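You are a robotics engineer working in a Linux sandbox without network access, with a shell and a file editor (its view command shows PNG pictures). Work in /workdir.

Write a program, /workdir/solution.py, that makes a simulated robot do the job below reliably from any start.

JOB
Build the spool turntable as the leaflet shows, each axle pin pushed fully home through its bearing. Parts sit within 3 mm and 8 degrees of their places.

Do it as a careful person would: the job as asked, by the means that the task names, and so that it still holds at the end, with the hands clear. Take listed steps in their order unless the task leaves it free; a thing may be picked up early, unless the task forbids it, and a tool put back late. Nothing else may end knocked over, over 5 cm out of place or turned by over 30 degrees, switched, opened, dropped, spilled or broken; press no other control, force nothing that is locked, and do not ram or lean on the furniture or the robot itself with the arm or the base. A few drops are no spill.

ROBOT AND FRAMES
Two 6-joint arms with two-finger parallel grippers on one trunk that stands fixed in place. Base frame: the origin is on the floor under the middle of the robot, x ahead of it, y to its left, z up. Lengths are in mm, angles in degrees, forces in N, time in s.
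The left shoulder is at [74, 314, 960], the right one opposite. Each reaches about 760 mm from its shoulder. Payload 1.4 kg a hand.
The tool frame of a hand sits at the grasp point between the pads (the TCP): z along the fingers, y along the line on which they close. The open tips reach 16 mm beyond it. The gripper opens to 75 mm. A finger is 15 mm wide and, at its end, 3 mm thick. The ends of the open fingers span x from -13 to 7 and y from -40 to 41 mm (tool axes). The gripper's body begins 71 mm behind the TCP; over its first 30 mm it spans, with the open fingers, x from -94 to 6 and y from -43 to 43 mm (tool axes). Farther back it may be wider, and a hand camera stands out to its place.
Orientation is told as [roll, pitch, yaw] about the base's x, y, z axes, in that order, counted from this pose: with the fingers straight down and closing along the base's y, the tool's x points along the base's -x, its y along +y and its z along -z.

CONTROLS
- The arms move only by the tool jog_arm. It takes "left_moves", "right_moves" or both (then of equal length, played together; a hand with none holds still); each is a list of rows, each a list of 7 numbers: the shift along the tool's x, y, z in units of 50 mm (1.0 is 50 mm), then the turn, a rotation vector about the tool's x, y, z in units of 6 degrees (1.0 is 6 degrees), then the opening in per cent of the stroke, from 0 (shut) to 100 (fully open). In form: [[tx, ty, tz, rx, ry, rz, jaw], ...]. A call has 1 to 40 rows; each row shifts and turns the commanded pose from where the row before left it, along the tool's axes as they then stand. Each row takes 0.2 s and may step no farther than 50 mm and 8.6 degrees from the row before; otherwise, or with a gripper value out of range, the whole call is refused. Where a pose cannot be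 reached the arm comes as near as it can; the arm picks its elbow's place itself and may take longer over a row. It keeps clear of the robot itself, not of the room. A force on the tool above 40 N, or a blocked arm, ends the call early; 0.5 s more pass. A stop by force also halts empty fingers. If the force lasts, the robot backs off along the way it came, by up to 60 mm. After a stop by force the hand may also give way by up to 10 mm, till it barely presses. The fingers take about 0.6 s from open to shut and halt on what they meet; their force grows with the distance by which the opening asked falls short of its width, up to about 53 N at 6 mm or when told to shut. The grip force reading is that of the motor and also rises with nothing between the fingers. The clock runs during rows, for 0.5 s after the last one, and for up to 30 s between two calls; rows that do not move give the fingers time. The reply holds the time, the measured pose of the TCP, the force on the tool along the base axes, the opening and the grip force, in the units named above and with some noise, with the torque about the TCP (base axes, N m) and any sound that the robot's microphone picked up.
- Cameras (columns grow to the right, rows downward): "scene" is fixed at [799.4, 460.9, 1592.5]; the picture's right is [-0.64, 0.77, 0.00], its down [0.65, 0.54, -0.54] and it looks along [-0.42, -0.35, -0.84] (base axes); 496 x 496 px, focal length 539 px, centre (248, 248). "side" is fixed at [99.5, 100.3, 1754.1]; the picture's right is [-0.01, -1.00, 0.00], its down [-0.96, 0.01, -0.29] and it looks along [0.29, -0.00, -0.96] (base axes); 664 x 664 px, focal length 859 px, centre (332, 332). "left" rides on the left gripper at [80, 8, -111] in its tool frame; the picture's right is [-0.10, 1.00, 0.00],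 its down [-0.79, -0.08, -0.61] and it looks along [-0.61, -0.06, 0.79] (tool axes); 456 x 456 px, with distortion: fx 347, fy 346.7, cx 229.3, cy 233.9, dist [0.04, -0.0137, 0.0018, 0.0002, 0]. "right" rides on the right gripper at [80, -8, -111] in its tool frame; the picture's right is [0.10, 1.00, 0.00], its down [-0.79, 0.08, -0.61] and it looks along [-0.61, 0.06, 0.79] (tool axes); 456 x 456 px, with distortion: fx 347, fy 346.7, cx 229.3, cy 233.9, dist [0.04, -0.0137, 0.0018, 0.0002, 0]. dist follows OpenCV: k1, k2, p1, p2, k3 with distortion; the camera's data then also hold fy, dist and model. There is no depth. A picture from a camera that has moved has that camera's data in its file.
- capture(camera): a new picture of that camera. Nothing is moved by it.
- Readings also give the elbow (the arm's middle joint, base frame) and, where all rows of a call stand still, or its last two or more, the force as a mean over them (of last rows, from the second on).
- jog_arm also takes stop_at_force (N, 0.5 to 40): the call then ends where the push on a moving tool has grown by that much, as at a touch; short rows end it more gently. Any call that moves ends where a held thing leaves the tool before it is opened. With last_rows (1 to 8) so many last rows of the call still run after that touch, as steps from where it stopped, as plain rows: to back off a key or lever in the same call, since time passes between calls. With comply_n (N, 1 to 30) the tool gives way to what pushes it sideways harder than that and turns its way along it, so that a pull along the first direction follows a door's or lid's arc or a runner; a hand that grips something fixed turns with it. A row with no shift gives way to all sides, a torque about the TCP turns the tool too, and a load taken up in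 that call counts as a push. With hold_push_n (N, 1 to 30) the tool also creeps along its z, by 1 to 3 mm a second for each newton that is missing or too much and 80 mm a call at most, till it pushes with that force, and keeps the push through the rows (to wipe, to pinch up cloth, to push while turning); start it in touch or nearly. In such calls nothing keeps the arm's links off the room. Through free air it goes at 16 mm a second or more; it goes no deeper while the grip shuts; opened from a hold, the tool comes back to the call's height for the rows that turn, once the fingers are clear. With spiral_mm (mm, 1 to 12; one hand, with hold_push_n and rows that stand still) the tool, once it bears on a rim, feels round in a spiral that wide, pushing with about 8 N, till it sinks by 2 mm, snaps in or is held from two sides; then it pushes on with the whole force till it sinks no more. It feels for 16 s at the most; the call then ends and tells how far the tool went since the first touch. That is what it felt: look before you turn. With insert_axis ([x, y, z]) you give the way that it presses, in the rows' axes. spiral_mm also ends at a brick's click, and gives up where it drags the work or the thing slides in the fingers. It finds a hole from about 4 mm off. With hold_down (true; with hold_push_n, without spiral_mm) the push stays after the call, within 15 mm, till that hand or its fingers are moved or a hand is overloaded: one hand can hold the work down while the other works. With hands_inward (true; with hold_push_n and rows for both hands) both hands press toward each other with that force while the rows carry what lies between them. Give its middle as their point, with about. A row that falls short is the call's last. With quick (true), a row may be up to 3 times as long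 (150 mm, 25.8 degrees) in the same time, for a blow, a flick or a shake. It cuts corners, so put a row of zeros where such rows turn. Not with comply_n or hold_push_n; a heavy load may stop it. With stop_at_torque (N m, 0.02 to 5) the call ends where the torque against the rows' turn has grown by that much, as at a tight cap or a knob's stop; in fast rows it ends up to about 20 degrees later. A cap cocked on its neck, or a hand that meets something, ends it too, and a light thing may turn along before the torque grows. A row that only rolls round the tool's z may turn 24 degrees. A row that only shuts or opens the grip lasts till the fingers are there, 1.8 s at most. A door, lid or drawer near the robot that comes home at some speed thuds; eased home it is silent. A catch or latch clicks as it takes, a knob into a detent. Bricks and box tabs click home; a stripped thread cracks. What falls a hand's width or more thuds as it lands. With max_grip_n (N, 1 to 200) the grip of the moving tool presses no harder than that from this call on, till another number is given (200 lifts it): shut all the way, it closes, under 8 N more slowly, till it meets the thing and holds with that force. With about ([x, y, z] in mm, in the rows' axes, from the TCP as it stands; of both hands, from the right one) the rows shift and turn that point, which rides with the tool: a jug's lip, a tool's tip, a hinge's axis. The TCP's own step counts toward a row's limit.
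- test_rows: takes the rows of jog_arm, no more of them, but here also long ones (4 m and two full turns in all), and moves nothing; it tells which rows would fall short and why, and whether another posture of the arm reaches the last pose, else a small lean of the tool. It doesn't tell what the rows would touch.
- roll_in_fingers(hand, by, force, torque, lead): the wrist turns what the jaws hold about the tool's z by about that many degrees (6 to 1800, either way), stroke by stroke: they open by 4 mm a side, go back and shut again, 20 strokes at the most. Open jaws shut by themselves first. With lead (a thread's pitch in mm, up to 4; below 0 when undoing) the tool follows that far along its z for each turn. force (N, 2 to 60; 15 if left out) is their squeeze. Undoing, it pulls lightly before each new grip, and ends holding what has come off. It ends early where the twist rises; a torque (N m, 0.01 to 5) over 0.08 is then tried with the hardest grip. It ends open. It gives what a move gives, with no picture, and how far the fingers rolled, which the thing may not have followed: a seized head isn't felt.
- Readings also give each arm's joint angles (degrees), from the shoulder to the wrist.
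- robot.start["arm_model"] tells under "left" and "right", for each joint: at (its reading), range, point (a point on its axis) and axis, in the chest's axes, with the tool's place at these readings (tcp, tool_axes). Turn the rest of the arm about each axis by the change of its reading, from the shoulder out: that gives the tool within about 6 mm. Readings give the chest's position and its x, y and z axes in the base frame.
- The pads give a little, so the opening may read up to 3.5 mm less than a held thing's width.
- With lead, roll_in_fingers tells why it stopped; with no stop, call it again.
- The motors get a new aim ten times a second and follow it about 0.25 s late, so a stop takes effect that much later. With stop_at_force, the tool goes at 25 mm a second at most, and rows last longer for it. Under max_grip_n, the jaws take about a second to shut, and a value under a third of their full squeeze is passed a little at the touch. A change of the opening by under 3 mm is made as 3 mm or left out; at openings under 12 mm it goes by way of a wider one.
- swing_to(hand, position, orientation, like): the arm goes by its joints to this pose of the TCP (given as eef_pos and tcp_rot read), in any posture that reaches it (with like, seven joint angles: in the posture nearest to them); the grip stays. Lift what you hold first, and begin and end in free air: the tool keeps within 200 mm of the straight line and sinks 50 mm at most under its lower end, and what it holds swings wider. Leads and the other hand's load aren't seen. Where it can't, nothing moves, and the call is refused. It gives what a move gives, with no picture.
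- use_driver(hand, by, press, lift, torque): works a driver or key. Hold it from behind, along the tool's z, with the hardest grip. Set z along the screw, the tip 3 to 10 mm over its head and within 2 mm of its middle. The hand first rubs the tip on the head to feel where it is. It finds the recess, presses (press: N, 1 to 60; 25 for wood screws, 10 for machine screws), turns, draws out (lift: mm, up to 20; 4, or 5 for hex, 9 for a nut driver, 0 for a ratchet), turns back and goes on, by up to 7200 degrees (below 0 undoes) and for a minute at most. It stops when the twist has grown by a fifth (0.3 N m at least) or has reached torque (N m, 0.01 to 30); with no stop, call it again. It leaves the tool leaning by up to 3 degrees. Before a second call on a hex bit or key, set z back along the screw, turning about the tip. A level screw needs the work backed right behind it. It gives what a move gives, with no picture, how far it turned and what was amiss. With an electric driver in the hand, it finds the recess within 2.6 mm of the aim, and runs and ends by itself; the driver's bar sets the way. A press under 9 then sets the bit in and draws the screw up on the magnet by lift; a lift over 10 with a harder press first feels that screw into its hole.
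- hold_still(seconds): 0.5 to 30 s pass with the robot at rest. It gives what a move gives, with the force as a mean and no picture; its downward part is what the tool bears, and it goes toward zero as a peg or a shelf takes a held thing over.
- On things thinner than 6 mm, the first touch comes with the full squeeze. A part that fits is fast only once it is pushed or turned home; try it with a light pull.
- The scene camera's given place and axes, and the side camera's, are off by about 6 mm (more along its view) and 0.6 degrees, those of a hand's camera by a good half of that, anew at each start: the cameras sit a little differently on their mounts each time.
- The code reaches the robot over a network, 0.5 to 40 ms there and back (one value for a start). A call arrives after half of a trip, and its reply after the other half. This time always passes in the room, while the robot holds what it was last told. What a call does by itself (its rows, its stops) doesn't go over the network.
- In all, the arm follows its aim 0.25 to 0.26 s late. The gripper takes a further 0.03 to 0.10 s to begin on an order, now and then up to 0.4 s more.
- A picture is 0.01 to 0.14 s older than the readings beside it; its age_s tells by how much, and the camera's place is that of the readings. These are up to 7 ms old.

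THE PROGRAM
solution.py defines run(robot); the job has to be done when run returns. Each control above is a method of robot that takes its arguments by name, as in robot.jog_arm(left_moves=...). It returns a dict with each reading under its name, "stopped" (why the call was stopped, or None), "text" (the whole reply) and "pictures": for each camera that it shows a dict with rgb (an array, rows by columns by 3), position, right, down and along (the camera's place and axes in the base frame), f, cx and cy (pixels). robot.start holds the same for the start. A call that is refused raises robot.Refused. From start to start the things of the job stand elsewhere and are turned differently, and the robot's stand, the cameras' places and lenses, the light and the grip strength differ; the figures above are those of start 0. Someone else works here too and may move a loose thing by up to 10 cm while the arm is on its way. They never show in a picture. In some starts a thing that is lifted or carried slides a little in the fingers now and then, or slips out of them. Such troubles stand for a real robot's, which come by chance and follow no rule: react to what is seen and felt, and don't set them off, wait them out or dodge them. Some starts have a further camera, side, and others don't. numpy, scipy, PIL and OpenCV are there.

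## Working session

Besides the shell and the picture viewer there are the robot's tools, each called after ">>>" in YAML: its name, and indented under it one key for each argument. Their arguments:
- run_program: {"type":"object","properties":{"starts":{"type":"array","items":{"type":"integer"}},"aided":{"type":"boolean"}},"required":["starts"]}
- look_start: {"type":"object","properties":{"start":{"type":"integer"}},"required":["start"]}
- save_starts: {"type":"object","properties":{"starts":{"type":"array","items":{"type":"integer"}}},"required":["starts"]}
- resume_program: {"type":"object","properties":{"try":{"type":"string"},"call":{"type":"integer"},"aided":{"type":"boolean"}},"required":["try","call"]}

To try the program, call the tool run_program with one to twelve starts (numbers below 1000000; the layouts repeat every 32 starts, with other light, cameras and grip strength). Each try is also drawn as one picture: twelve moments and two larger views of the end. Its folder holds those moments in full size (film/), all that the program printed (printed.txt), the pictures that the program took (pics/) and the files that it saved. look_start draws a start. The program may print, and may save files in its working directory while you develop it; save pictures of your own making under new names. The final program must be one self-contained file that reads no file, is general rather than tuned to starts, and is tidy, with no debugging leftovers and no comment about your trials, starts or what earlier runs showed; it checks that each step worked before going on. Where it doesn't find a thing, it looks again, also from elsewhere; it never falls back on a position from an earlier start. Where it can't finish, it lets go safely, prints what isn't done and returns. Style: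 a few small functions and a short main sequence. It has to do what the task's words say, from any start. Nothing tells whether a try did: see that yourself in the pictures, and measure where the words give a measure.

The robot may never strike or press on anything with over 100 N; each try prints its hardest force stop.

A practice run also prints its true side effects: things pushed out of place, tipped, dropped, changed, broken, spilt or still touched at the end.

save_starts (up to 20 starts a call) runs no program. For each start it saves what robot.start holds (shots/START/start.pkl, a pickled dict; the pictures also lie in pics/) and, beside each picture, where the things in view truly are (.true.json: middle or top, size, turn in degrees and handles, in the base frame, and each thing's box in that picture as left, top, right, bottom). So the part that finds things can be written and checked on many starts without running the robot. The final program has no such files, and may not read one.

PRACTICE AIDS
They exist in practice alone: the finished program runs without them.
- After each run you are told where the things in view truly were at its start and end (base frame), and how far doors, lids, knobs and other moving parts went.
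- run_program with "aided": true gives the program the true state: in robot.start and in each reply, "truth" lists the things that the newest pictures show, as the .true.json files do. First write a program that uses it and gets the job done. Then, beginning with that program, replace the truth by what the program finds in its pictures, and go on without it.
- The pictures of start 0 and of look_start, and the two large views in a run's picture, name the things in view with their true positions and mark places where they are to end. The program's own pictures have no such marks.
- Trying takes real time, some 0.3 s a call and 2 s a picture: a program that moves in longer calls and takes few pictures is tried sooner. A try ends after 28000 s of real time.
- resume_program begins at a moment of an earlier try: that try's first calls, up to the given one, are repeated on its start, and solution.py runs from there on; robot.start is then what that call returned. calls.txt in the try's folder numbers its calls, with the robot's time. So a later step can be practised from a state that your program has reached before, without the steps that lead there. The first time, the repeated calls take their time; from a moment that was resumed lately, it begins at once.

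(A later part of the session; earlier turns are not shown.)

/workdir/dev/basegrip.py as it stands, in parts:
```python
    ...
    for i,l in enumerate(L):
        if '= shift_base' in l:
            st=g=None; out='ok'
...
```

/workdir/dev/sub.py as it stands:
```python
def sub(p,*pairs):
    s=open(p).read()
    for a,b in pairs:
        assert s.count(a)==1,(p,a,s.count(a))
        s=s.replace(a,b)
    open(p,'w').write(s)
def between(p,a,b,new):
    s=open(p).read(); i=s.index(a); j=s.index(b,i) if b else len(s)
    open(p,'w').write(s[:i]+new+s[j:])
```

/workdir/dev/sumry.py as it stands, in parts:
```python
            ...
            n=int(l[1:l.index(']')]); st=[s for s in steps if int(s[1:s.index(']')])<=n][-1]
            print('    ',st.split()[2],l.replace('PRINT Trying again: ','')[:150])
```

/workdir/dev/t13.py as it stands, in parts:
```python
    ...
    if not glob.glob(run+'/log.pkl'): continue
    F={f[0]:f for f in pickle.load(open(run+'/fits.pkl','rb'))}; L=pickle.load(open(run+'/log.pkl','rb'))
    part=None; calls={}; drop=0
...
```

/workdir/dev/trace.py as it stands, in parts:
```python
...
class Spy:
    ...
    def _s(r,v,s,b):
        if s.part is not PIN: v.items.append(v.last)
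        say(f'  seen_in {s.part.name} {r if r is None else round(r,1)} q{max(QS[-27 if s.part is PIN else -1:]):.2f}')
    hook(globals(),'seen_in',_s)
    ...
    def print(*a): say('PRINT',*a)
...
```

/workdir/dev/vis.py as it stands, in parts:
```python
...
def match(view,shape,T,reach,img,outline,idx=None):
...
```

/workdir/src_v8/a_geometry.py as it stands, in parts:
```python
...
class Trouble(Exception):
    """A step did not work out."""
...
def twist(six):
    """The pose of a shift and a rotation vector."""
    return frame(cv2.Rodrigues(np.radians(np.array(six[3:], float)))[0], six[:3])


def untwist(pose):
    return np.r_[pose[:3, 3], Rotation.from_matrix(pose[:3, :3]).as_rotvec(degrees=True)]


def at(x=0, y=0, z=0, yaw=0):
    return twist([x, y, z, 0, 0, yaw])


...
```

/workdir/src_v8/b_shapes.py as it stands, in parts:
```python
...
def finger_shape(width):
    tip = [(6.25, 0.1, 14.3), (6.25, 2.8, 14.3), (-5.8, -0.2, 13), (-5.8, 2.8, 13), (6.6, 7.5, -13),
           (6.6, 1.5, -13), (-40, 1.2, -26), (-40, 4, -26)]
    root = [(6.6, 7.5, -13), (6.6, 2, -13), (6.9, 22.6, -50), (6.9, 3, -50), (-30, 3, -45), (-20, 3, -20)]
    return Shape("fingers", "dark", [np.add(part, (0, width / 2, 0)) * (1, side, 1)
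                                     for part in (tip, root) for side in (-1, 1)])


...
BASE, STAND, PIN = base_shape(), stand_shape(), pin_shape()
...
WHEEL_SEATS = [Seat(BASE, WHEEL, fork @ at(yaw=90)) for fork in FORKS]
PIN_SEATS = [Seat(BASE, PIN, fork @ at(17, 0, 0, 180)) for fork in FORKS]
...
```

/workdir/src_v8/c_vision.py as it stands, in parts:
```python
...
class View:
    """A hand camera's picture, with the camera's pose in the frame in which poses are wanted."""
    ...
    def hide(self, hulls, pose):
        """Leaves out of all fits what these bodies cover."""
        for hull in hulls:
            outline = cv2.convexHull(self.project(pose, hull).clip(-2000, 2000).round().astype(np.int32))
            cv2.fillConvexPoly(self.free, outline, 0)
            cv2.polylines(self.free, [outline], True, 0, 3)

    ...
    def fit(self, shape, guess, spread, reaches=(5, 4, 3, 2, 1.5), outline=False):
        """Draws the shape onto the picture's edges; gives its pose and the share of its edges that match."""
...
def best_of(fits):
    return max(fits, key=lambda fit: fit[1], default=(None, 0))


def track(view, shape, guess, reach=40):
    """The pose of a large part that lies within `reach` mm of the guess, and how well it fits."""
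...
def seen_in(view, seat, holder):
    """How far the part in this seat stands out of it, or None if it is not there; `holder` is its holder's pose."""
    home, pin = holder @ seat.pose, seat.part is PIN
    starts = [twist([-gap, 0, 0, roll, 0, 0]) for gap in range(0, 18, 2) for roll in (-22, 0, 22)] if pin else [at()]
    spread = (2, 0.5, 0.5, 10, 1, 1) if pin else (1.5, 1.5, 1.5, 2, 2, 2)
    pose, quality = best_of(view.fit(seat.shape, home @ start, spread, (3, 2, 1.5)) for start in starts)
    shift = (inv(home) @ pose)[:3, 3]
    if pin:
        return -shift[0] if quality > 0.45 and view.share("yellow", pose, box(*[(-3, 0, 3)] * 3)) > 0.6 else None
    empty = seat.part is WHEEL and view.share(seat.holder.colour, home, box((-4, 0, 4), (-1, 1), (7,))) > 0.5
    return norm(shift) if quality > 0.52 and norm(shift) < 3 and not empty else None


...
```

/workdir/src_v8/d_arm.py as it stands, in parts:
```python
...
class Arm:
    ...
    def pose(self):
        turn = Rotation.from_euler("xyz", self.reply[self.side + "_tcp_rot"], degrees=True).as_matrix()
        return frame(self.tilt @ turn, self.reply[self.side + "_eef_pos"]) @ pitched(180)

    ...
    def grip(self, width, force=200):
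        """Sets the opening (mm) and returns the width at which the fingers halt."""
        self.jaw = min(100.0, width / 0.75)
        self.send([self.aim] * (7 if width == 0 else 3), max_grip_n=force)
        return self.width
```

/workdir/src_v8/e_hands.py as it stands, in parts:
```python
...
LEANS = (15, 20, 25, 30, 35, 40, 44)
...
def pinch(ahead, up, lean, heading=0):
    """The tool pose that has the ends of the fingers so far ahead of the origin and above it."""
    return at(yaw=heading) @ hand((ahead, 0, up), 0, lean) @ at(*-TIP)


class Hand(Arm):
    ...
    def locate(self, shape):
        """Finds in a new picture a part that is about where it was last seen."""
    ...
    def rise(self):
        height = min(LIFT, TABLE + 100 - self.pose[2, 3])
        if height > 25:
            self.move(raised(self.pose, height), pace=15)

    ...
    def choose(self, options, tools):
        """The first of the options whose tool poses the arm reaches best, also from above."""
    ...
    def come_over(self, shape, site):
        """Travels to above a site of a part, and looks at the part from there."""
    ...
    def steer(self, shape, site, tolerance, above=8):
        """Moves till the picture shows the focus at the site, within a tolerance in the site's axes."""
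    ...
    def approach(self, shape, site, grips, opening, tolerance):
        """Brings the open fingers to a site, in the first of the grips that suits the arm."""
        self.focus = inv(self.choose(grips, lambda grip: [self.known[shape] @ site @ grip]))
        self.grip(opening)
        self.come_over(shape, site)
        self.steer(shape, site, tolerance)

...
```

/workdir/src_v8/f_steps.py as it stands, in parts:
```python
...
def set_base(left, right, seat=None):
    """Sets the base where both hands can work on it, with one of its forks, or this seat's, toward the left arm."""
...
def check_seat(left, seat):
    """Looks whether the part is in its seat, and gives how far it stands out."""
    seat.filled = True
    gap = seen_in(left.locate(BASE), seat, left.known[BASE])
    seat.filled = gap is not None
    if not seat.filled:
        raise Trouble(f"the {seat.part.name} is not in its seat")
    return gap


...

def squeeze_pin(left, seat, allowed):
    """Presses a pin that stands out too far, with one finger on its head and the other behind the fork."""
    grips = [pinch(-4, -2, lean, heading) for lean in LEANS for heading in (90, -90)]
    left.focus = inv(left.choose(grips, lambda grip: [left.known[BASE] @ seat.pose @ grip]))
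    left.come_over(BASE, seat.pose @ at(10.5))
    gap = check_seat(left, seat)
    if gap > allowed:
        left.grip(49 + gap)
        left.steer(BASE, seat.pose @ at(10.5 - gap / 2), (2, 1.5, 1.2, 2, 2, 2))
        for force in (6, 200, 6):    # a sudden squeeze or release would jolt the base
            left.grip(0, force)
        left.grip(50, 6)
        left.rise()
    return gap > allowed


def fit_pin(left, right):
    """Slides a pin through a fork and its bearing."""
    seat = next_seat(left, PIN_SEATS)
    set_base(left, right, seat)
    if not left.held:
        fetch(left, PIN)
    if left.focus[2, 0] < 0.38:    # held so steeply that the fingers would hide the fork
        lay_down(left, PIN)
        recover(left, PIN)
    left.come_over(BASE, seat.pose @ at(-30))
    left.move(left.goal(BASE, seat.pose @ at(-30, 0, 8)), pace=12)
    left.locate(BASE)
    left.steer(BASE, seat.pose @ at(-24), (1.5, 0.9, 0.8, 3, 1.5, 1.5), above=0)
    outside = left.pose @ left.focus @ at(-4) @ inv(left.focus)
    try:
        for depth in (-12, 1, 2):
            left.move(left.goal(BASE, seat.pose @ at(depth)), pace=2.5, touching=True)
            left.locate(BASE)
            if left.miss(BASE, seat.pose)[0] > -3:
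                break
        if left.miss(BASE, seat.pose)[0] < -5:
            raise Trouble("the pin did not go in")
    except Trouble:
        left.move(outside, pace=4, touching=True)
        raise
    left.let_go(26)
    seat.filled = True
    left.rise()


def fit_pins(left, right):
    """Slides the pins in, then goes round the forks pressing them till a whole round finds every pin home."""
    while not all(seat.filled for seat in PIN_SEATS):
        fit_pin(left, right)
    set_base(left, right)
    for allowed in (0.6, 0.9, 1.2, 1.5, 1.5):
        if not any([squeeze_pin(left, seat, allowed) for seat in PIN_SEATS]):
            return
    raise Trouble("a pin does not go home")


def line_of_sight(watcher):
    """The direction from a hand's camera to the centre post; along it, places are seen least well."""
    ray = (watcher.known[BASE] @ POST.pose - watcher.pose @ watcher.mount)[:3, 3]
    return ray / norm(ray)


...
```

View /tmp/slips.png

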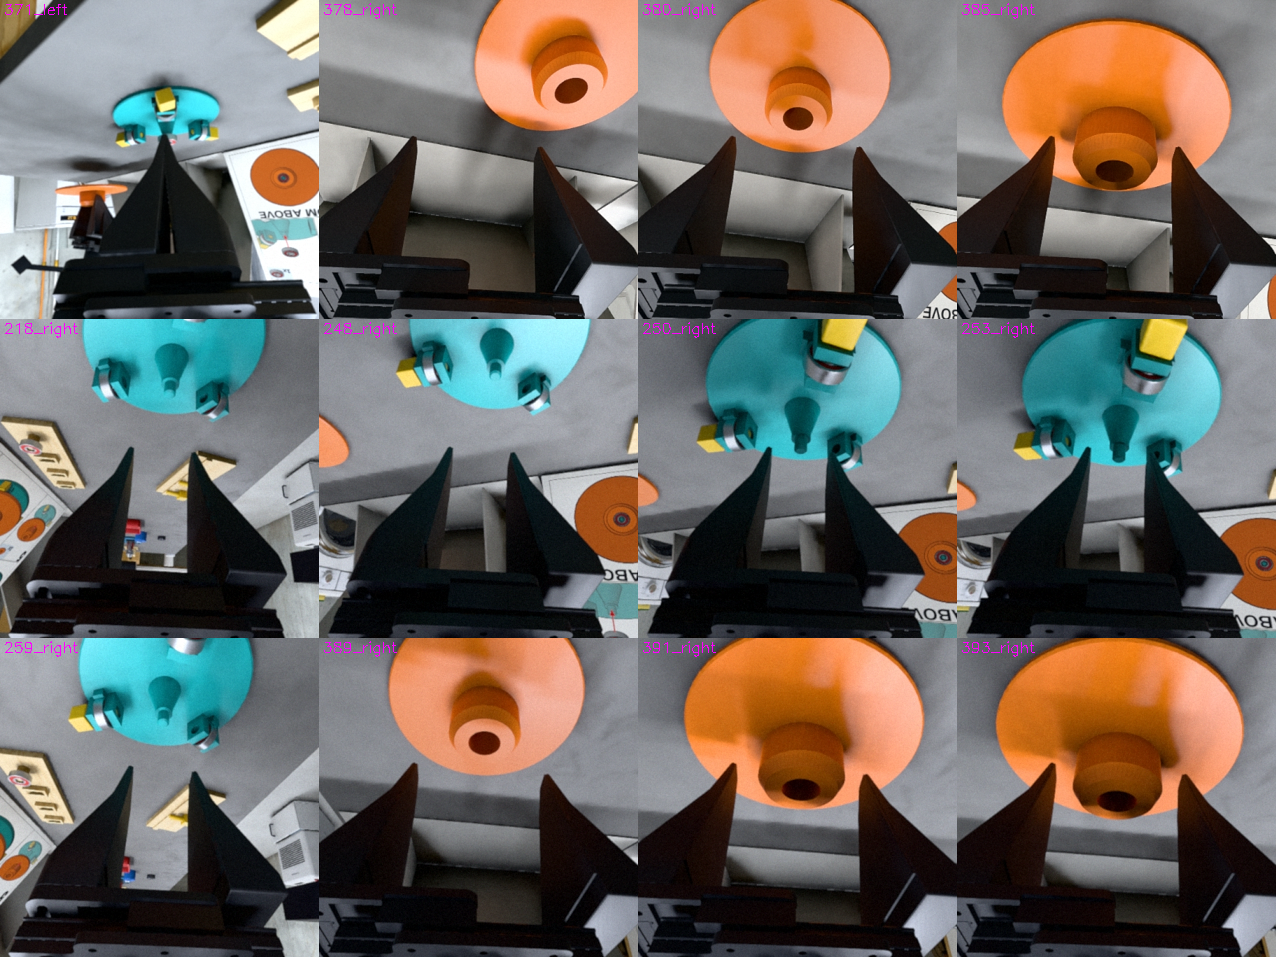

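```bash
cd /workdir && python3 - <<'EOF'
import pickle,glob,numpy as np
def pins(rep):
    T=rep.get('truth') or []; b=[t for t in T if 'teal' in t['name']]
    if not b: return []
    c=np.array(b[0]['centre'])
    return [t for t in T if 'axle' in t['name'] and np.hypot(*(np.array(t['centre'])-c)[:2])<60 and t['centre'][2]<750]
for d in sorted(glob.glob('runs/033_start*'))[1:]:
    L=pickle.load(open(d+'/log.pkl','rb'))
    first=next((n for n,(tag,rep,c) in enumerate(L) if tag=='jog_arm' and pins(rep)),None)
    if first is None: continue
    print(d[-4:],[(round(rep['clock']),round(rep['left_gripper_width']),round(np.ptp(pins(rep)[0]['foot_top_z']))) for tag,rep,c in L[first:first+22] if tag=='jog_arm' and pins(rep)])
EOF
cmp solution.py runs/034_start3712/solution.py && echo "solution.py is the tested file"
```

```text
3668 [(326, 13, 14), (328, 26, 15), (331, 26, 15), (334, 26, 15), (335, 34, 15), (339, 34, 15), (343, 34, 15), (347, 34, 15), (352, 6, 15), (365, 6, 15), (367, 33, 15), (369, 33, 15), (373, 33, 15), (374, 33, 15), (378, 33, 15)]
3681 [(338, 13, 15), (342, 13, 14), (344, 26, 15), (347, 26, 15), (349, 26, 15), (351, 34, 15), (355, 34, 15), (359, 34, 15), (363, 34, 15), (365, 34, 15), (369, 7, 17), (383, 7, 18), (384, 34, 17), (387, 34, 17), (390, 34, 17)]
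3686 [(307, 13, 14), (309, 26, 15), (312, 26, 15), (314, 26, 15), (316, 34, 15), (320, 34, 15), (324, 34, 15), (328, 34, 15), (333, 6, 16), (346, 6, 16), (347, 34, 16), (350, 34, 16), (353, 34, 16), (355, 34, 16), (358, 34, 16)]
3693 [(319, 13, 14), (321, 26, 15), (324, 26, 15), (326, 26, 15), (328, 34, 15), (332, 34, 15), (336, 34, 15), (340, 34, 15), (344, 7, 15), (358, 7, 15), (359, 34, 15), (362, 34, 15), (365, 34, 15), (367, 34, 15), (370, 34, 15)]
3700 [(331, 13, 15), (334, 26, 17), (336, 26, 17), (339, 26, 17), (340, 34, 17), (344, 34, 17), (348, 34, 17), (352, 34, 17), (357, 6, 17), (370, 6, 17), (372, 33, 17), (374, 33, 17), (378, 33, 17), (379, 33, 17), (386, 33, 17)]
solution.py is the tested file
```

```bash
cd /workdir && cat > dev/rolls.py <<'EOF'
# roll of seated pins (from the true bounding heights) along a run
import sys,pickle,glob,re,numpy as np
def roll(t):
    dev=np.radians(abs(t['tilt']-90)); lo,hi=t['foot_top_z']
    k=((hi-lo)-35*np.sin(dev))/14
    return 0 if k<=1 else int(round(np.degrees(np.arcsin(min(1,k*k-1)))/2))
def pins(rep):
    T=rep.get('truth') or []; b=[t for t in T if 'teal' in t['name']]
    if not b: return {}
    c=np.array(b[0]['centre']); out={}
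    for t in T:
        d=(np.array(t['centre'])-c)[:2]
        if 'axle' in t['name'] and 48<np.hypot(*d)<60 and t['centre'][2]<752:
            out[int(round((np.degrees(np.arctan2(d[1],d[0]))-b[0]['yaw']+150)/120))%3]=roll(t)
    return out
if __name__=='__main__':
  for d in sorted(sum((glob.glob(f'runs/{a}*') for a in sys.argv[1:]),[])):
    L=pickle.load(open(d+'/log.pkl','rb'))
    ev={}
    for l in open(d+'/trace.txt'):
        m=re.match(r'\[(\d+)\] (?:=+ (\w+)| +(letgo \w+))',l)
        if m: ev[int(m[1])]=(m[2] or m[3])
    st={}; cur=''; out=[]
    for n,(tag,rep,c) in enumerate(L):
        cur=ev.get(n-1,cur)
        if tag!='jog_arm': continue
        for k,r in pins(rep).items():
            if k not in st or abs(r-st[k])>9: out.append(f'{n}:{cur[:9]}:p{k}={r}'); st[k]=r
    print(d[5:],' '.join(out),'END',pins(L[-1][1]))
EOF
python3 dev/rolls.py 027 | cut -c1-420
```

```text
027_start3524 147:fetch:p2=2 193:fetch:p0=0 234:fetch:p1=0 262:squeeze_p:p1=11 379:letgo pla:p0=15 END {0: 15, 1: 15, 2: 8}
027_start3525 136:fetch:p1=0 173:fetch:p0=2 211:fetch:p2=2 332:letgo pla:p2=19 END {0: 2, 2: 19, 1: 3}
027_start3530 117:fetch:p0=0 136:shift_bas:p0=19 208:fetch:p1=0 252:fetch:p2=0 265:squeeze_p:p2=11 282:squeeze_p:p1=11 END {1: 15, 2: 15, 0: 19}
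027_start3532 120:fetch:p2=2 157:fetch:p0=0 175:shift_bas:p2=19 224:fetch:p1=0 END {0: 1, 1: 3, 2: 15}
027_start3535 146:fetch:p2=0 191:fetch:p0=0 206:shift_bas:p0=11 233:fetch:p1=2 245:squeeze_p:p2=12 246:squeeze_p:p2=22 247:squeeze_p:p2=12 271:squeeze_p:p1=19 END {0: 19, 1: 15, 2: 15}
027_start3537 120:fetch:p2=0 134:shift_bas:p2=19 156:fetch:p0=0 192:fetch:p1=0 207:squeeze_p:p0=11 END {0: 19, 1: 5, 2: 15}
027_start3540 205:fetch:p0=0 246:fetch:p2=0 287:fetch:p1=0 291:letgo pin:p0=13 314:squeeze_p:p2=15 END {2: 19, 1: 3, 0: 15}
027_start3541 106:fetch:p1=0 144:fetch:p0=0 180:fetch:p2=0 END {0: 8, 2: 2, 1: 8}
027_start3542 111:fetch:p0=0 163:fetch:p1=0 221:fetch:p2=4 237:squeeze_p:p0=11 345:lower:p2=19 END {1: 2, 2: 15, 0: 15}
027_start3546 133:fetch:p0=0 190:fetch:p1=0 231:fetch:p2=0 244:squeeze_p:p0=11 279:squeeze_p:p2=19 282:squeeze_p:p1=11 END {1: 15, 2: 19, 0: 15}
027_start3547 155:fetch:p0=2 210:fetch:p2=2 274:fetch:p1=0 305:squeeze_p:p2=19 307:squeeze_p:p0=19 END {2: 19, 1: 8, 0: 15}
027_start3548 114:fetch:p0=0 165:fetch:p2=0 179:shift_bas:p0=11 203:fetch:p1=0 229:squeeze_p:p2=13 229:squeeze_p:p1=13 268:squeeze_p:p0=23 END {2: 15, 1: 15, 0: 19}
```

```bash
cd /workdir && ls start0/pics shots | head -30; python3 - <<'EOF'
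import json,glob
f=sorted(glob.glob('/workdir/shots/*/pics/*scene*.true.json'))[0]
print(open(f).read()[:1500])
EOF
```

```text
shots:
0
1
10
11
12
13
14
15
16
17
18
19
2
20
21
22
23
24
25
26
27
28
29
3
30
31
4
5
6
{"time_s": 0.0, "things": [{"name": "teal turntable base", "centre": [433.0, 41.0, 748.0], "size": [120.0, 120.0, 37.0], "yaw": 139.0, "tilt": 0, "foot_top_z": [730.0, 767.0], "box": [168, 214, 231, 273]}, {"name": "skate bearing", "centre": [495.0, 321.0, 750.0], "size": [22.0, 22.0, 7.0], "yaw": -142.0, "tilt": 90, "foot_top_z": [739.0, 761.0], "box": [294, 350, 305, 363]}, {"name": "yellow axle pin", "centre": [364.0, 288.0, 745.0], "size": [14.0, 14.0, 35.0], "yaw": -74.0, "tilt": 90, "foot_top_z": [738.0, 752.0], "box": [323, 281, 336, 301]}, {"name": "skate bearing", "centre": [498.0, 275.0, 750.0], "size": [22.0, 22.0, 7.0], "yaw": -143.0, "tilt": 90, "foot_top_z": [739.0, 761.0], "box": [271, 334, 281, 347]}, {"name": "yellow axle pin", "centre": [377.0, 243.0, 745.0], "size": [14.0, 14.0, 35.0], "yaw": -74.0, "tilt": 90, "foot_top_z": [738.0, 752.0], "box": [299, 272, 311, 291]}, {"name": "skate bearing", "centre": [501.0, 229.0, 750.0], "size": [22.0, 22.0, 7.0], "yaw": -143.0, "tilt": 90, "foot_top_z": [739.0, 761.0], "box": [248, 319, 259, 332]}, {"name": "yellow axle pin", "centre": [389.0, 199.0, 745.0], "size": [14.0, 14.0, 35.0], "yaw": -74.0, "tilt": 90, "foot_top_z": [738.0, 752.0], "box": [275, 262, 287, 282]}, {"name": "skate bearing", "centre": [503.0, 186.0, 751.0], "size": [22.0, 22.0, 7.0], "yaw": -87.0, "tilt": 0, "foot_top_z": [748.0, 755.0], "box": [227, 304, 240, 318]}, {"name": "orange spool platter", "centre": [535.0, -220.0, 746.0], "size": [140
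```

```bash
cd /workdir && cat > dev/rolls2.py <<'EOF'
import sys,pickle,glob,re,numpy as np
sys.path.insert(0,'dev'); from rolls import *
from collections import Counter
C={}
for d in sorted(sum((glob.glob(f'runs/{a}*') for a in sys.argv[1:]),[])):
    try: L=pickle.load(open(d+'/log.pkl','rb'))
    except Exception: continue
    marks={}
    for l in open(d+'/trace.txt'):
        m=re.match(r'\[(\d+)\] == (\w+)',l)
        if m: marks[m[2]]=int(m[1])
    if 'fit_platter' not in marks: continue
    def state(a,b):
        s={}
        for tag,rep,c in L[a:b]:
            for k,r in pins(rep).items(): s.setdefault(k,[]).append(r)
        return {k:np.median(v[-3:]) for k,v in s.items()}
    a=state(marks['fit_bearing']-8,marks['fit_bearing']+8); b=state(marks['fit_platter']-3,marks['fit_platter']+10); c=state(len(L)-8,len(L))
    for k in range(3):
        if k in a and k in b and k in c: C.setdefault('all',[]).append((a[k],b[k],c[k]))
A=np.array(C['all']); print(len(A))
sq=A<=8
print('square after pins',sq[:,0].mean(),'before platter',sq[:,1].mean(),'end',sq[:,2].mean())
print('bearing step keeps',sq[sq[:,0],1].mean(),'platter keeps',sq[sq[:,1],2].mean(),sq[:,1].sum(),'platter restores',sq[~sq[:,1],2].mean())
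print(Counter(A[:,2]).most_common())
print(sorted(map(tuple,A[sq[:,1]][:,1:].astype(int).tolist())))
EOF
python3 dev/rolls2.py 019 020 024 025 026 027 028 030 032 033
python3 - <<'EOF'
import cv2,glob
m=cv2.imread('/workdir/runs/033_start3634/film/'+sorted(__import__('os').listdir('/workdir/runs/033_start3634/film'))[0]); print(m.shape)
print(glob.glob('/workdir/pics/*')[:20]); print(glob.glob('/tmp/*leaf*'))
EOF
```

```text
114
square after pins 0.3684210526315789 before platter 0.35964912280701755 end 0.2982456140350877
bearing step keeps 0.9285714285714286 platter keeps 0.8292682926829268 41 platter restores 0.0
[(np.float64(15.0), 50), (np.float64(19.0), 26), (np.float64(8.0), 14), (np.float64(3.0), 9), (np.float64(2.0), 6), (np.float64(12.0), 2), (np.float64(5.0), 2), (np.float64(0.0), 2), (np.float64(1.0), 1), (np.float64(30.0), 1), (np.float64(27.0), 1)]
[(0, 1), (0, 3), (0, 5), (0, 8), (0, 27), (2, 0), (2, 0), (2, 2), (2, 2), (2, 2), (2, 2), (2, 2), (2, 2), (2, 3), (2, 3), (2, 8), (2, 8), (3, 3), (3, 3), (3, 3), (3, 3), (3, 5), (3, 8), (3, 8), (3, 8), (3, 8), (3, 8), (3, 8), (3, 8), (3, 8), (3, 19), (6, 3), (6, 3), (6, 8), (6, 8), (6, 8), (8, 15), (8, 15), (8, 15), (8, 15), (8, 15)]
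(400, 640, 3)
['/workdir/pics/m2.png', '/workdir/pics/sides.png', '/workdir/pics/m1.png', '/workdir/pics/m3.png', '/workdir/pics/scenes.png']
[]
```

```bash
cd /workdir && sed -n 80,125p dev/trace.py | cut -c1-260; cat dev/m1.py; cat > dev/t17.py <<'EOF'
# offline: roll of the pin heads as the hand camera sees it, against the true bounding height
import sys,pickle,glob,re
exec(''.join(open(f).read() for f in sorted(glob.glob('src_v8/[a-c]_*.py'))))
sys.path.insert(0,'dev'); import rolls
for s in WHEEL_SEATS+PIN_SEATS: s.filled=True
for d in sorted(glob.glob(f'runs/{sys.argv[1]}*'))[:int(sys.argv[2])]:
    L=pickle.load(open(d+'/log.pkl','rb')); F={f[0]:f for f in pickle.load(open(d+'/fits.pkl','rb'))}
    out=[]
    for l in open(d+'/trace.txt'):
        m=re.match(r'\[(\d+)\] +seen_in pin (\S+)',l)
        if not m or m[2]=='None': continue
        n=int(m[1]); _,pose,tool,w,items=F[n]
        v=View(L[n][1]['pictures']['left'],pose); v.free[365:]=0; v.hide(finger_shape(round(w)).hulls,tool)
        B,q=track(v,BASE,[T for nm,T,q in items if nm=='base'][0])
        seat=min(PIN_SEATS,key=lambda s:norm((B@s.pose-tool)[:2,3])); home=B@seat.pose
        starts=[twist([-gap,0,0,roll,0,0]) for gap in range(0,6,2) for roll in (-22,0,22)]
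        P,q=best_of(v.fit(seat.shape,home@s,(2,.5,.5,10,1,1),(3,2,1.5)) for s in starts)
        e=untwist(inv(home)@P)
        rep=next(r for t,r,c in L[n::-1] if t=='jog_arm'); T=rep['truth']
        t=min((t for t in T if 'axle' in t['name']),key=lambda t:norm(np.array(t['centre'])-home[:3,3]))
        out.append(f'p{PIN_SEATS.index(seat)}:{-e[0]:.1f}/{e[3]:.0f}({rolls.roll(t)})')
    print(d[5:],' '.join(out),flush=True)
EOF
python3 dev/t17.py 027 12
```

```text
        if sys._getframe(2).f_code.co_name=='locate': v.items.append((shape,*r)); say(f'  follow {shape.name} m{r[1]:.2f}',pose6(r[0]),'moved',untwist(inv(guess)@r[0]).round(1))
    hook(globals(),'follow',_fo)
    def _st(r,l,part,place,aside,least):
        say('  strays',place.round(),aside,[(s.name[:4],round(m,2),*pose6(p)[[0,1,2,5]].round().tolist()) for p,m,s in r])
        VIEWS[-1].items+=[(s,p,m) for p,m,s in r]
    hook(globals(),'strays',_st)
    hook(globals(),'find_stray',lambda r,*a: tr('axle' if r is PIN else 'skate'))
    hook(globals(),'stray_grip',lambda r,l,p,s: say('  stray_grip lean',round(np.degrees(np.arccos(-(l.known[s]@r[0])[2,2]))),'head',round(direction((l.known[s]@r[0])[:3,1])-90),'w',round(r[1]),r[2],'room',round(l.room(raised(l.known[s]@r[0],4),r[1]+10),1)))
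    hook(globals(),'lay_down',lambda r,l,p: say('  laid',pose6(l.pose@l.focus),'tool',pose6(l.pose@pitched(180))))
    for _n in ('shift_base','fetch','recover','lay_down','squeeze_pin','lower','take_platter','watch_base'):
        if _n in globals(): hook(globals(),_n,None,lambda *a,_n=_n,**k: say('=',_n,[getattr(x,'name',getattr(x,'side',np.round(x,0) if isinstance(x,(float,np.ndarray)) and np.size(x)<4 else '')) for x in a]))
    def print(*a): say('PRINT',*a)
def true_offset():
    T=SPY[0].truth or []; b=thing(T,'teal turntable base')
    if not b: return None
    b=np.array(b[0]['centre']); c=[np.array(t['centre'])-b-(0,0,26 if 'plat' in t['name'] else 13.5) for t in T if 'platter' in t['name'] or ('skate' in t['name'] and t['tilt']<45)]
    c=[x for x in c if norm(x[:2])<40]
    return max(c,key=lambda x:x[2]) if c else None
def checkpoint(*hands):
    sh={S.name:S for S in (BASE,STAND,BOARD,PLATTER,PIN,WHEEL,BEARING)}
    st=[{k:(({s.name:T for s,T in v.items()} if k=='known' else [s.name for s in v] if k=='missing' else getattr(v,'name',v))) for k,v in h.__dict__.items() if k not in('robot','reply')} for h in hands]
    pickle.dump((st,[s.filled for s in SEATS]),open(f'state_{SPY[0].n}.pkl','wb')); say('CHECKPOINT')
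def restore(robot,blob):
    sh={S.name:S for S in (BASE,STAND,BOARD,PLATTER,PIN,WHEEL,BEARING)}; out=[]
    sts,fl=pickle.loads(blob)
    for s,f in zip(SEATS,fl): s.filled=f
    for st in sts:
        h=Hand.__new__(Hand); h.__dict__.update(st); h.known={sh[k]:T for k,T in st['known'].items()}; h.held=sh.get(h.held); h.missing={sh[k] for k in st['missing']}; h.robot=robot; Arm.reply=robot.start; out.append(h)
    return out
def tr(*names): say('truth',[(t['name'][:6],t['centre'],t['yaw'],t['tilt']) for t in SPY[0].truth or [] if any(n in t['name'] for n in names)])

HUNTS=[]
def _fs(l,part,start):
    if len(HUNTS)>=2: raise RuntimeError('dev: hunts used up')
_find=find_stray
def find_stray(*a):
    _fs(*a)
    try: return _find(*a)
    except Trouble as e:
        if 'not to be seen' in str(e): HUNTS.append(1)
        raise
_run=run
hook(globals(),'attempt',None,lambda step,l,r: (checkpoint(l,r),say('==',step.__name__,round(l.reply['clock']))))
def run(robot):
    robot=Spy(robot)
    try:
        _run(robot)
        robot.capture(camera='scene'); say('END',LOG[-2][1]['clock'])
    except Exception:
        import traceback; say('CRASH',traceback.format_exc()); raise
    finally: save()
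027_start3524 p0:1.9/1(2) p1:2.2/4(8) p2:1.9/3(0) p0:0.9/-13(19) p1:0.7/1(0) p2:0.8/1(3)
027_start3525 p0:1.1/4(0) p1:1.5/4(0) p2:1.4/-6(3) p0:0.6/5(0) p1:0.6/-4(11) p2:0.1/-6(4)
027_start3530 p0:5.8/13(13) p1:3.2/1(3) p2:2.3/-14(19) p0:0.9/14(19) p1:0.8/-19(19) p2:0.7/-21(19) p0:0.3/12(16) p1:0.8/-19(19) p2:0.7/-12(19)
027_start3532 p0:1.1/2(0) p1:-0.1/22(19) p2:0.9/4(0) p0:0.5/-3(3) p1:1.7/-24(19) p2:0.9/4(0)
027_start3535 p0:2.4/3(0) p1:2.5/12(12) p2:1.4/-21(19) p0:0.7/18(19) p1:1.1/9(19) p2:1.2/18(19) p0:0.9/16(19) p1:0.4/9(19) p2:0.5/18(19)
027_start3537 p0:1.1/2(0) p1:2.3/-19(19) p2:1.6/-12(19) p0:1.0/4(1) p1:0.6/-20(19) p2:0.7/-12(19) p0:0.5/5(3) p1:0.7/-23(19) p2:0.6/-12(19)
027_start3540 p0:0.9/-7(5) p1:2.0/26(19) p2:2.1/6(6) p0:1.0/-17(19) p1:0.8/16(19) p2:0.4/-0(2) p0:0.1/-16(19) p1:0.9/17(19) p2:0.3/-1(2)
027_start3541 p0:-0.0/-4(0) p1:2.0/-1(3) p2:1.3/5(3) p0:0.7/-6(3) p1:0.8/-1(3) p2:0.2/3(4)
027_start3542 p0:1.2/2(0) p1:1.1/14(11) p2:1.4/9(3) p0:0.8/-6(8) p1:0.6/17(19) p2:0.2/6(4)
027_start3546 p0:1.6/4(2) p1:1.5/6(11) p2:1.7/10(8) p0:0.4/16(19) p1:0.4/10(19) p2:0.4/11(11)
027_start3547 p0:1.3/8(3) p1:2.8/4(5) p2:2.2/13(19) p0:1.0/17(19) p1:0.8/-3(3) p2:0.4/12(19) p0:0.6/17(19) p1:0.8/-3(3) p2:0.4/12(19)
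027_start3548 p0:2.2/-3(2) p1:1.9/21(8) p2:2.9/-13(19) p0:0.8/-15(19) p1:0.9/17(19) p2:0.8/-11(13) p0:0.7/-15(19) p1:0.1/16(23) p2:0.8/-11(13)
```

```bash
cd /workdir && cat > /tmp/p.py <<'EOF'
exec(open('dev/sub.py').read())
sub('src/c_vision.py',
 ('''    """How far the part in this seat stands out of it, or None if it is not there; `holder` is its holder's pose."""''',
  '''    """The shift and turn of a part from its seat, or None if it is not there; `holder` is its holder's pose."""'''),
 ('''    shift = (inv(home) @ pose)[:3, 3]
    if pin:
        return -shift[0] if''','''    miss = untwist(inv(home) @ pose)
    if pin:
        return miss if'''),
 ('''    return norm(shift) if quality > 0.52 and norm(shift) < 3 and not empty else None''',
  '''    return miss if quality > 0.52 and norm(miss[:3]) < 3 and not empty else None'''))
sub('src/f_steps.py',
 ('''and gives how far it stands out."""''','''and gives its shift and turn from there."""'''),
 ('''    gap = seen_in(left.locate(BASE), seat, left.known[BASE])
    seat.filled = gap is not None''','''    miss = seen_in(left.locate(BASE), seat, left.known[BASE])
    seat.filled = miss is not None'''),
 ('''is not in its seat")
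    return gap''','''is not in its seat")
    return miss'''))
between('src/f_steps.py','def squeeze_pin(','def fit_pin(','''def squeeze_pin(left, seat, gap):
    """Presses a pin home, with one finger on its head and the other behind the fork."""
    left.grip(49 + gap)
    left.steer(BASE, seat.pose @ at(10.5 - gap / 2), (2, 1.5, 1.2, 2, 2, 2))
    for force in (6, 200, 6):    # a sudden squeeze or release would jolt the base
        left.grip(0, force)
    left.grip(50, 6)
    left.rise()


def square_pin(left, seat):
    """Sets a pin's head square, by closing the fingers gently on its sides."""
    grips = [pinch(lean / 4 - back, -4, lean, heading) for lean in LEANS for heading, back in ((0, 10.7), (180, 4))]
    left.approach(BASE, seat.pose, grips, 26, (1.5, 0.7, 1.5, 1.5, 3, 2))
    left.grip(0, 6)
    left.grip(26, 6)
    left.rise()


def mend_pin(left, seat, gap, roll):
    """Looks at a pin from the side and mends it if it stands out or is turned by more than this; tells if it did."""
    grips = [pinch(-4, -2, lean, heading) for lean in LEANS for heading in (90, -90)]
    left.focus = inv(left.choose(grips, lambda grip: [left.known[BASE] @ seat.pose @ grip]))
    left.come_over(BASE, seat.pose @ at(10.5))
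    miss = check_seat(left, seat)
    if -miss[0] > gap:
        squeeze_pin(left, seat, -miss[0])
    elif abs(miss[3]) > roll:
        square_pin(left, seat)
    else:
        return False
    return True


''')
between('src/f_steps.py','def fit_pins(','def line_of_sight(','''def fit_pins(left, right):
    """Slides the pins in, then goes round the forks till a whole round finds every pin home and square."""
    while not all(seat.filled for seat in PIN_SEATS):
        fit_pin(left, right)
    for gap, roll in ((0.6, 5), (0.9, 5), (1.2, 6), (1.3, 6), (1.5, 7), (1.5, 8), (1.5, 90), (1.5, 90)):
        set_base(left, right)
        if not any([mend_pin(left, seat, gap, roll) for seat in PIN_SEATS]):
            return
    raise Trouble("a pin does not go home")


''')
sub('dev/trace.py',
 ("{r if r is None else round(r,1)}","{r if r is None else r.round(1)} p{PIN_SEATS.index(s) if s in PIN_SEATS else ''}"),
 ("'squeeze_pin',","'squeeze_pin','square_pin',"))
EOF
python3 /tmp/p.py && ./mk.sh m1 && awk 'length>120' src/*.py
```

```text
(no output)
```

>>> run_program:
  starts: [3750,3753,3758,3761,3767,3773]
  aided: true

```text
start 3750: the program ran to its end; ended at 1021 s after 478 calls; force stops 0; side effects: none; picture: runs/035_start3750/film.png
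truly, at the start (base frame, mm): teal turntable base middle [518.0, -22.0, 748.0], turned 18.0 degrees; skate bearing middle [544.0, 309.0, 750.0], turned -151.0 degrees; yellow axle pin middle [357.0, 177.0, 745.0], turned -73.0 degrees; skate bearing middle [540.0, 263.0, 750.0], turned -151.0 degrees; yellow axle pin middle [370.0, 133.0, 745.0], turned -73.0 degrees; skate bearing middle [536.0, 217.0, 750.0], turned -152.0 degrees; yellow axle pin middle [383.0, 89.0, 745.0], turned -73.0 degrees; skate bearing middle [532.0, 173.0, 751.0], turned -95.0 degrees; orange spool platter middle [472.0, -254.0, 746.0], turned -52.0 degrees; pin board middle [370.0, 133.0, 736.0], turned -73.0 degrees; bearing stand middle [538.0, 241.0, 741.0], turned -95.0 degrees; turntable leaflet middle [729.0, 235.0, 863.0], turned -90.0 degrees; winder leaflet middle [731.0, -190.0, 863.0], turned 90.0 degrees
truly, at the end (base frame, mm): teal turntable base middle [412.0, -40.0, 748.0], turned -72.0 degrees; skate bearing middle [378.0, -10.0, 746.0], turned -132.0 degrees; yellow axle pin middle [401.0, -92.0, 747.0], turned -12.0 degrees; skate bearing middle [402.0, -85.0, 746.0], turned -12.0 degrees; yellow axle pin middle [373.0, -5.0, 747.0], turned -131.0 degrees; skate bearing middle [455.0, -27.0, 746.0], turned 108.0 degrees; yellow axle pin middle [462.0, -24.0, 747.0], turned 109.0 degrees; skate bearing middle [412.0, -41.0, 761.0], turned -116.0 degrees; orange spool platter middle [412.0, -41.0, 774.0], turned -23.0 degrees; pin board middle [370.0, 133.0, 736.0], turned -73.0 degrees; bearing stand middle [538.0, 240.0, 741.0], turned -95.0 degrees; red scrap tray middle [510.0, 570.0, 741.0], turned -90.0 degrees; blue silicone sock middle [470.0, 700.0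, 744.0], turned -90.0 degrees

start 3753: the program ran to its end; ended at 753 s after 345 calls; force stops 0; side effects: none; picture: runs/035_start3753/film.png
truly, at the start (base frame, mm): teal turntable base middle [390.0, 62.0, 748.0], turned -154.0 degrees; skate bearing middle [529.0, 175.0, 750.0], turned -144.0 degrees; yellow axle pin middle [398.0, 295.0, 745.0], turned -108.0 degrees; skate bearing middle [530.0, 129.0, 750.0], turned -145.0 degrees; yellow axle pin middle [384.0, 251.0, 745.0], turned -108.0 degrees; skate bearing middle [531.0, 83.0, 750.0], turned -145.0 degrees; yellow axle pin middle [369.0, 207.0, 745.0], turned -108.0 degrees; skate bearing middle [533.0, 39.0, 751.0], turned -88.0 degrees; orange spool platter middle [500.0, -159.0, 746.0], turned 149.0 degrees; pin board middle [383.0, 251.0, 736.0], turned -108.0 degrees; bearing stand middle [531.0, 107.0, 741.0], turned -88.0 degrees; red scrap tray middle [510.0, 570.0, 741.0], turned -90.0 degrees; turntable leaflet middle [729.0, 235.0, 863.0], turned -90.0 degrees; blue silicone sock middle [470.0, 700.0, 744.0], turned -90.0 degrees
truly, at the end (base frame, mm): teal turntable base middle [414.0, -8.0, 748.0], turned -73.0 degrees; skate bearing middle [458.0, 5.0, 746.0], turned -74.0 degrees; yellow axle pin middle [465.0, 7.0, 747.0], turned 106.0 degrees; skate bearing middle [381.0, 23.0, 747.0], turned 44.0 degrees; yellow axle pin middle [376.0, 28.0, 747.0], turned -133.0 degrees; skate bearing middle [404.0, -53.0, 747.0], turned 167.0 degrees; yellow axle pin middle [402.0, -60.0, 747.0], turned -12.0 degrees; skate bearing middle [414.0, -8.0, 761.0], turned -100.0 degrees; orange spool platter middle [414.0, -8.0, 774.0], turned 173.0 degrees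; pin board middle [383.0, 251.0, 736.0], turned -108.0 degrees; red scrap tray middle [510.0, 570.0, 741.0], turned -90.0 degrees; blue silicone sock middle [470.0, 700.0, 744.0], turned -90.0 degrees; bearing stand middle [530.0, 108.0, 741.0], turned -88.0 degrees; knurled collar middle [400.0, 750.0, 736.0], turned -90.0 degrees

start 3758: the program ran to its end; ended at 680 s after 311 calls; force stops 0; side effects: none; picture: runs/035_start3758/film.png
truly, at the start (base frame, mm): teal turntable base middle [386.0, -46.0, 748.0], turned -107.0 degrees; skate bearing middle [508.0, 99.0, 750.0], turned -131.0 degrees; yellow axle pin middle [341.0, 192.0, 745.0], turned -77.0 degrees; skate bearing middle [520.0, 54.0, 750.0], turned -131.0 degrees; yellow axle pin middle [351.0, 147.0, 745.0], turned -77.0 degrees; skate bearing middle [532.0, 10.0, 750.0], turned -132.0 degrees; yellow axle pin middle [361.0, 102.0, 745.0], turned -77.0 degrees; skate bearing middle [544.0, -32.0, 751.0], turned -75.0 degrees; orange spool platter middle [487.0, -339.0, 746.0], turned -44.0 degrees; pin board middle [351.0, 147.0, 736.0], turned -77.0 degrees; bearing stand middle [526.0, 33.0, 741.0], turned -75.0 degrees
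truly, at the end (base frame, mm): teal turntable base middle [412.0, -28.0, 748.0], turned 44.0 degrees; skate bearing middle [457.0, -16.0, 746.0], turned -77.0 degrees; yellow axle pin middle [464.0, -15.0, 747.0], turned 102.0 degrees; skate bearing middle [380.0, 5.0, 746.0], turned 44.0 degrees; yellow axle pin middle [376.0, 10.0, 747.0], turned -136.0 degrees; skate bearing middle [400.0, -72.0, 746.0], turned 164.0 degrees; yellow axle pin middle [398.0, -79.0, 747.0], turned -13.0 degrees; skate bearing middle [412.0, -28.0, 761.0], turned -81.0 degrees; orange spool platter middle [412.0, -28.0, 774.0], turned -1.0 degrees; pin board middle [351.0, 147.0, 736.0], turned -77.0 degrees; red scrap tray middle [510.0, 470.0, 741.0], turned -90.0 degrees

start 3761: the program ran to its end; ended at 901 s after 427 calls; force stops 0; side effects: none; picture: runs/035_start3761/film.png
truly, at the start (base frame, mm): teal turntable base middle [465.0, 146.0, 748.0], turned 110.0 degrees; skate bearing middle [660.0, 279.0, 750.0], turned -168.0 degrees; yellow axle pin middle [478.0, 389.0, 745.0], turned -90.0 degrees; skate bearing middle [643.0, 236.0, 750.0], turned -168.0 degrees; yellow axle pin middle [478.0, 343.0, 745.0], turned -90.0 degrees; skate bearing middle [626.0, 193.0, 750.0], turned -169.0 degrees; yellow axle pin middle [478.0, 297.0, 745.0], turned -90.0 degrees; skate bearing middle [609.0, 152.0, 751.0], turned -112.0 degrees; orange spool platter middle [523.0, -93.0, 746.0], turned 27.0 degrees; pin board middle [477.0, 343.0, 736.0], turned -90.0 degrees; bearing stand middle [635.0, 215.0, 741.0], turned -112.0 degrees
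truly, at the end (base frame, mm): teal turntable base middle [498.0, 82.0, 748.0], turned -175.0 degrees; skate bearing middle [456.0, 101.0, 746.0], turned -115.0 degrees; skate bearing middle [536.0, 108.0, 746.0], turned 125.0 degrees; yellow axle pin middle [450.0, 104.0, 747.0], turned -113.0 degrees; skate bearing middle [502.0, 36.0, 746.0], turned -175.0 degrees; yellow axle pin middle [503.0, 29.0, 747.0], turned 6.0 degrees; skate bearing middle [499.0, 82.0, 761.0], turned -126.0 degrees; orange spool platter middle [499.0, 81.0, 774.0], turned 46.0 degrees; pin board middle [477.0, 343.0, 736.0], turned -90.0 degrees

start 3767: the program ran to its end; ended at 1670 s after 763 calls; force stops 0; side effects: none; picture: runs/035_start3767/film.png
truly, at the start (base frame, mm): teal turntable base middle [401.0, 114.0, 748.0], turned 158.0 degrees; skate bearing middle [438.0, 407.0, 750.0], turned -124.0 degrees; yellow axle pin middle [327.0, 367.0, 745.0], turned -109.0 degrees; skate bearing middle [455.0, 365.0, 750.0], turned -124.0 degrees; yellow axle pin middle [312.0, 324.0, 745.0], turned -109.0 degrees; skate bearing middle [472.0, 322.0, 750.0], turned -125.0 degrees; yellow axle pin middle [297.0, 280.0, 745.0], turned -109.0 degrees; skate bearing middle [489.0, 281.0, 751.0], turned -68.0 degrees; orange spool platter middle [392.0, -134.0, 746.0], turned -65.0 degrees; pin board middle [311.0, 324.0, 736.0], turned -109.0 degrees; bearing stand middle [463.0, 344.0, 741.0], turned -68.0 degrees; turntable leaflet middle [679.0, 335.0, 863.0], turned -90.0 degrees; red scrap tray middle [460.0, 670.0, 741.0], turned -90.0 degrees
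truly, at the end (base frame, mm): teal turntable base middle [455.0, 57.0, 748.0], turned -64.0 degrees; skate bearing middle [417.0, 82.0, 747.0], turned -124.0 degrees; yellow axle pin middle [502.0, 80.0, 747.0], turned 117.0 degrees; skate bearing middle [496.0, 76.0, 746.0], turned 116.0 degrees; yellow axle pin middle [411.0, 87.0, 747.0], turned -125.0 degrees; skate bearing middle [451.0, 11.0, 746.0], turned -4.0 degrees; yellow axle pin middle [450.0, 3.0, 747.0], turned -7.0 degrees; skate bearing middle [454.0, 56.0, 761.0], turned -98.0 degrees; orange spool platter middle [454.0, 56.0, 774.0], turned -50.0 degrees; pin board middle [321.0, 324.0, 736.0], turned -109.0 degrees; bearing stand middle [463.0, 344.0, 741.0], turned -68.0 degrees; red scrap tray middle [460.0, 670.0, 741.0], turned -90.0 degrees; turntable leaflet middle [679.0, 335.0, 863.0], turned -90.0 degrees

start 3773: the program ran to its end; ended at 962 s after 456 calls; force stops 0; side effects: none; picture: runs/035_start3773/film.png
truly, at the start (base frame, mm): teal turntable base middle [503.0, 59.0, 748.0], turned -11.0 degrees; skate bearing middle [509.0, 369.0, 750.0], turned -130.0 degrees; yellow axle pin middle [420.0, 279.0, 745.0], turned -112.0 degrees; skate bearing middle [521.0, 325.0, 750.0], turned -131.0 degrees; yellow axle pin middle [403.0, 237.0, 745.0], turned -112.0 degrees; skate bearing middle [534.0, 281.0, 750.0], turned -131.0 degrees; yellow axle pin middle [386.0, 194.0, 745.0], turned -112.0 degrees; skate bearing middle [546.0, 238.0, 751.0], turned -74.0 degrees; orange spool platter middle [422.0, -161.0, 746.0], turned -30.0 degrees; red scrap tray middle [510.0, 620.0, 741.0], turned -90.0 degrees; knurled collar middle [400.0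, 800.0, 736.0], turned -90.0 degrees; orange cooling duct middle [560.0, 760.0, 748.0], turned -90.0 degrees; pin board middle [402.0, 237.0, 736.0], turned -112.0 degrees; bearing stand middle [527.0, 304.0, 741.0], turned -74.0 degrees
truly, at the end (base frame, mm): teal turntable base middle [448.0, 37.0, 748.0], turned 175.0 degrees; skate bearing middle [444.0, -9.0, 746.0], turned -4.0 degrees; yellow axle pin middle [443.0, -16.0, 747.0], turned -5.0 degrees; skate bearing middle [410.0, 63.0, 746.0], turned -124.0 degrees; yellow axle pin middle [404.0, 67.0, 747.0], turned -125.0 degrees; skate bearing middle [489.0, 56.0, 746.0], turned 115.0 degrees; yellow axle pin middle [496.0, 60.0, 747.0], turned 115.0 degrees; skate bearing middle [447.0, 37.0, 761.0], turned -105.0 degrees; orange spool platter middle [447.0, 37.0, 774.0], turned -10.0 degrees; pin board middle [402.0, 237.0, 736.0], turned -112.0 degrees; bearing stand middle [527.0, 304.0, 741.0], turned -74.0 degrees; red scrap tray middle [510.0, 620.0, 741.0], turned -90.0 degrees
```

```bash
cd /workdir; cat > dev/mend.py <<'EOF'
import sys,glob,re,pickle
sys.path.insert(0,'dev'); from rolls import *
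for d in sorted(glob.glob(f'runs/{sys.argv[1]}*')):
    L=pickle.load(open(d+'/log.pkl','rb')); out=[]
    for l in open(d+'/trace.txt'):
        m=re.match(r'\[(\d+)\] +seen_in pin \[(.*)\] p(\d)',l)
        if m: e=[float(x) for x in m[2].split()]; out.append(('|' if m[3]=='0' else '')+f'{-e[0]:.1f}/{e[3]:.0f}')
        if '= squeeze_pin' in l: out[-1]+='Z'
        if '= square_pin' in l: out[-1]+='Q'
        if '= shift_base' in l and out: out.append('SHIFT')
        if 'PRINT' in l: out.append('<'+l.strip()[:90].replace('PRINT Trying again: ','')+'>')
    T=L[-1][1]['truth']; b=np.array(next(t for t in T if 'teal' in t['name'])['centre'])
    print(d[5:],' '.join(out),'END',[(roll(t),round(float(np.hypot(*(t['centre']-b)[:2])),1)) for t in T if 'axle' in t['name']])
EOF
python3 dev/mend.py 035; grep -h "==" runs/035_start3767/trace.txt
```

```text
035_start3750 |1.9/-3Z 2.6/-5Z 2.1/-8Z |0.7/-4 0.5/-13Q 0.3/-6Q |0.9/-10Q 0.5/5 0.8/-3 |0.8/5 0.6/5 0.8/-3 END [(3, 53.2), (8, 52.4), (8, 52.5)]
035_start3753 |1.6/2Z 2.4/2Z 1.7/17Z |0.7/17Q 0.6/3 0.5/17Q |0.7/-1 0.7/4 0.9/1 END [(0, 53.2), (8, 52.3), (5, 53.4)]
035_start3758 |1.4/-1Z 1.5/1Z 2.3/-4Z |0.8/2 0.8/-4 0.2/-1 END [(8, 53.6), (2, 52.3), (3, 52.9)]
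035_start3761 <[14] the base is not where it was.> SHIFT SHIFT SHIFT |2.6/-2Z 1.0/12Z 1.4/8Z |0.9/-13Z 0.7/10Q 0.3/10Q |0.4/-10Q 0.8/-1 0.8/5 |0.9/2 0.8/-1 0.8/4 END [(3, 53.3), (0, 52.8), (3, 53.2)]
035_start3767 <[140] the pin lay the wrong way round.> <[184] the pin did not go in.> SHIFT <[262] the pin lay the wrong way round.> <[289] the pin lay the wrong way round.> <[308] the left hand did not get into line with the pin.> <[329] the left hand did not get into line with the pin.> <[356] the pin lay the wrong way round.> SHIFT <[409] the left hand did not get into line with the pin board.> <[463] the pin lay the wrong way round.> <[483] the left hand did not get into line with the pin.> <[537] the pin did not go in.> SHIFT |1.1/2Z 1.5/-23Z 1.8/25Z |0.7/-12Q 0.3/-17Q 1.0/15Z |0.7/4 0.6/-4 0.0/16Q |0.8/4 0.4/-4 0.6/1 END [(8, 52.3), (0, 53.3), (3, 54.2)]
035_start3773 |0.7/-3Z 3.6/30Z 0.9/-2Z |0.5/-4 1.4/16Z 0.3/-3 |0.6/-6Q 0.5/15Q 0.5/-3 |0.7/0 0.7/2 0.3/-3 END [(8, 53.2), (8, 53.3), (8, 53.2)]
[0] == fit_wheels 0
[93] == fit_pins 194
[706] == fit_bearing 1553
[731] == fit_platter 1604
```

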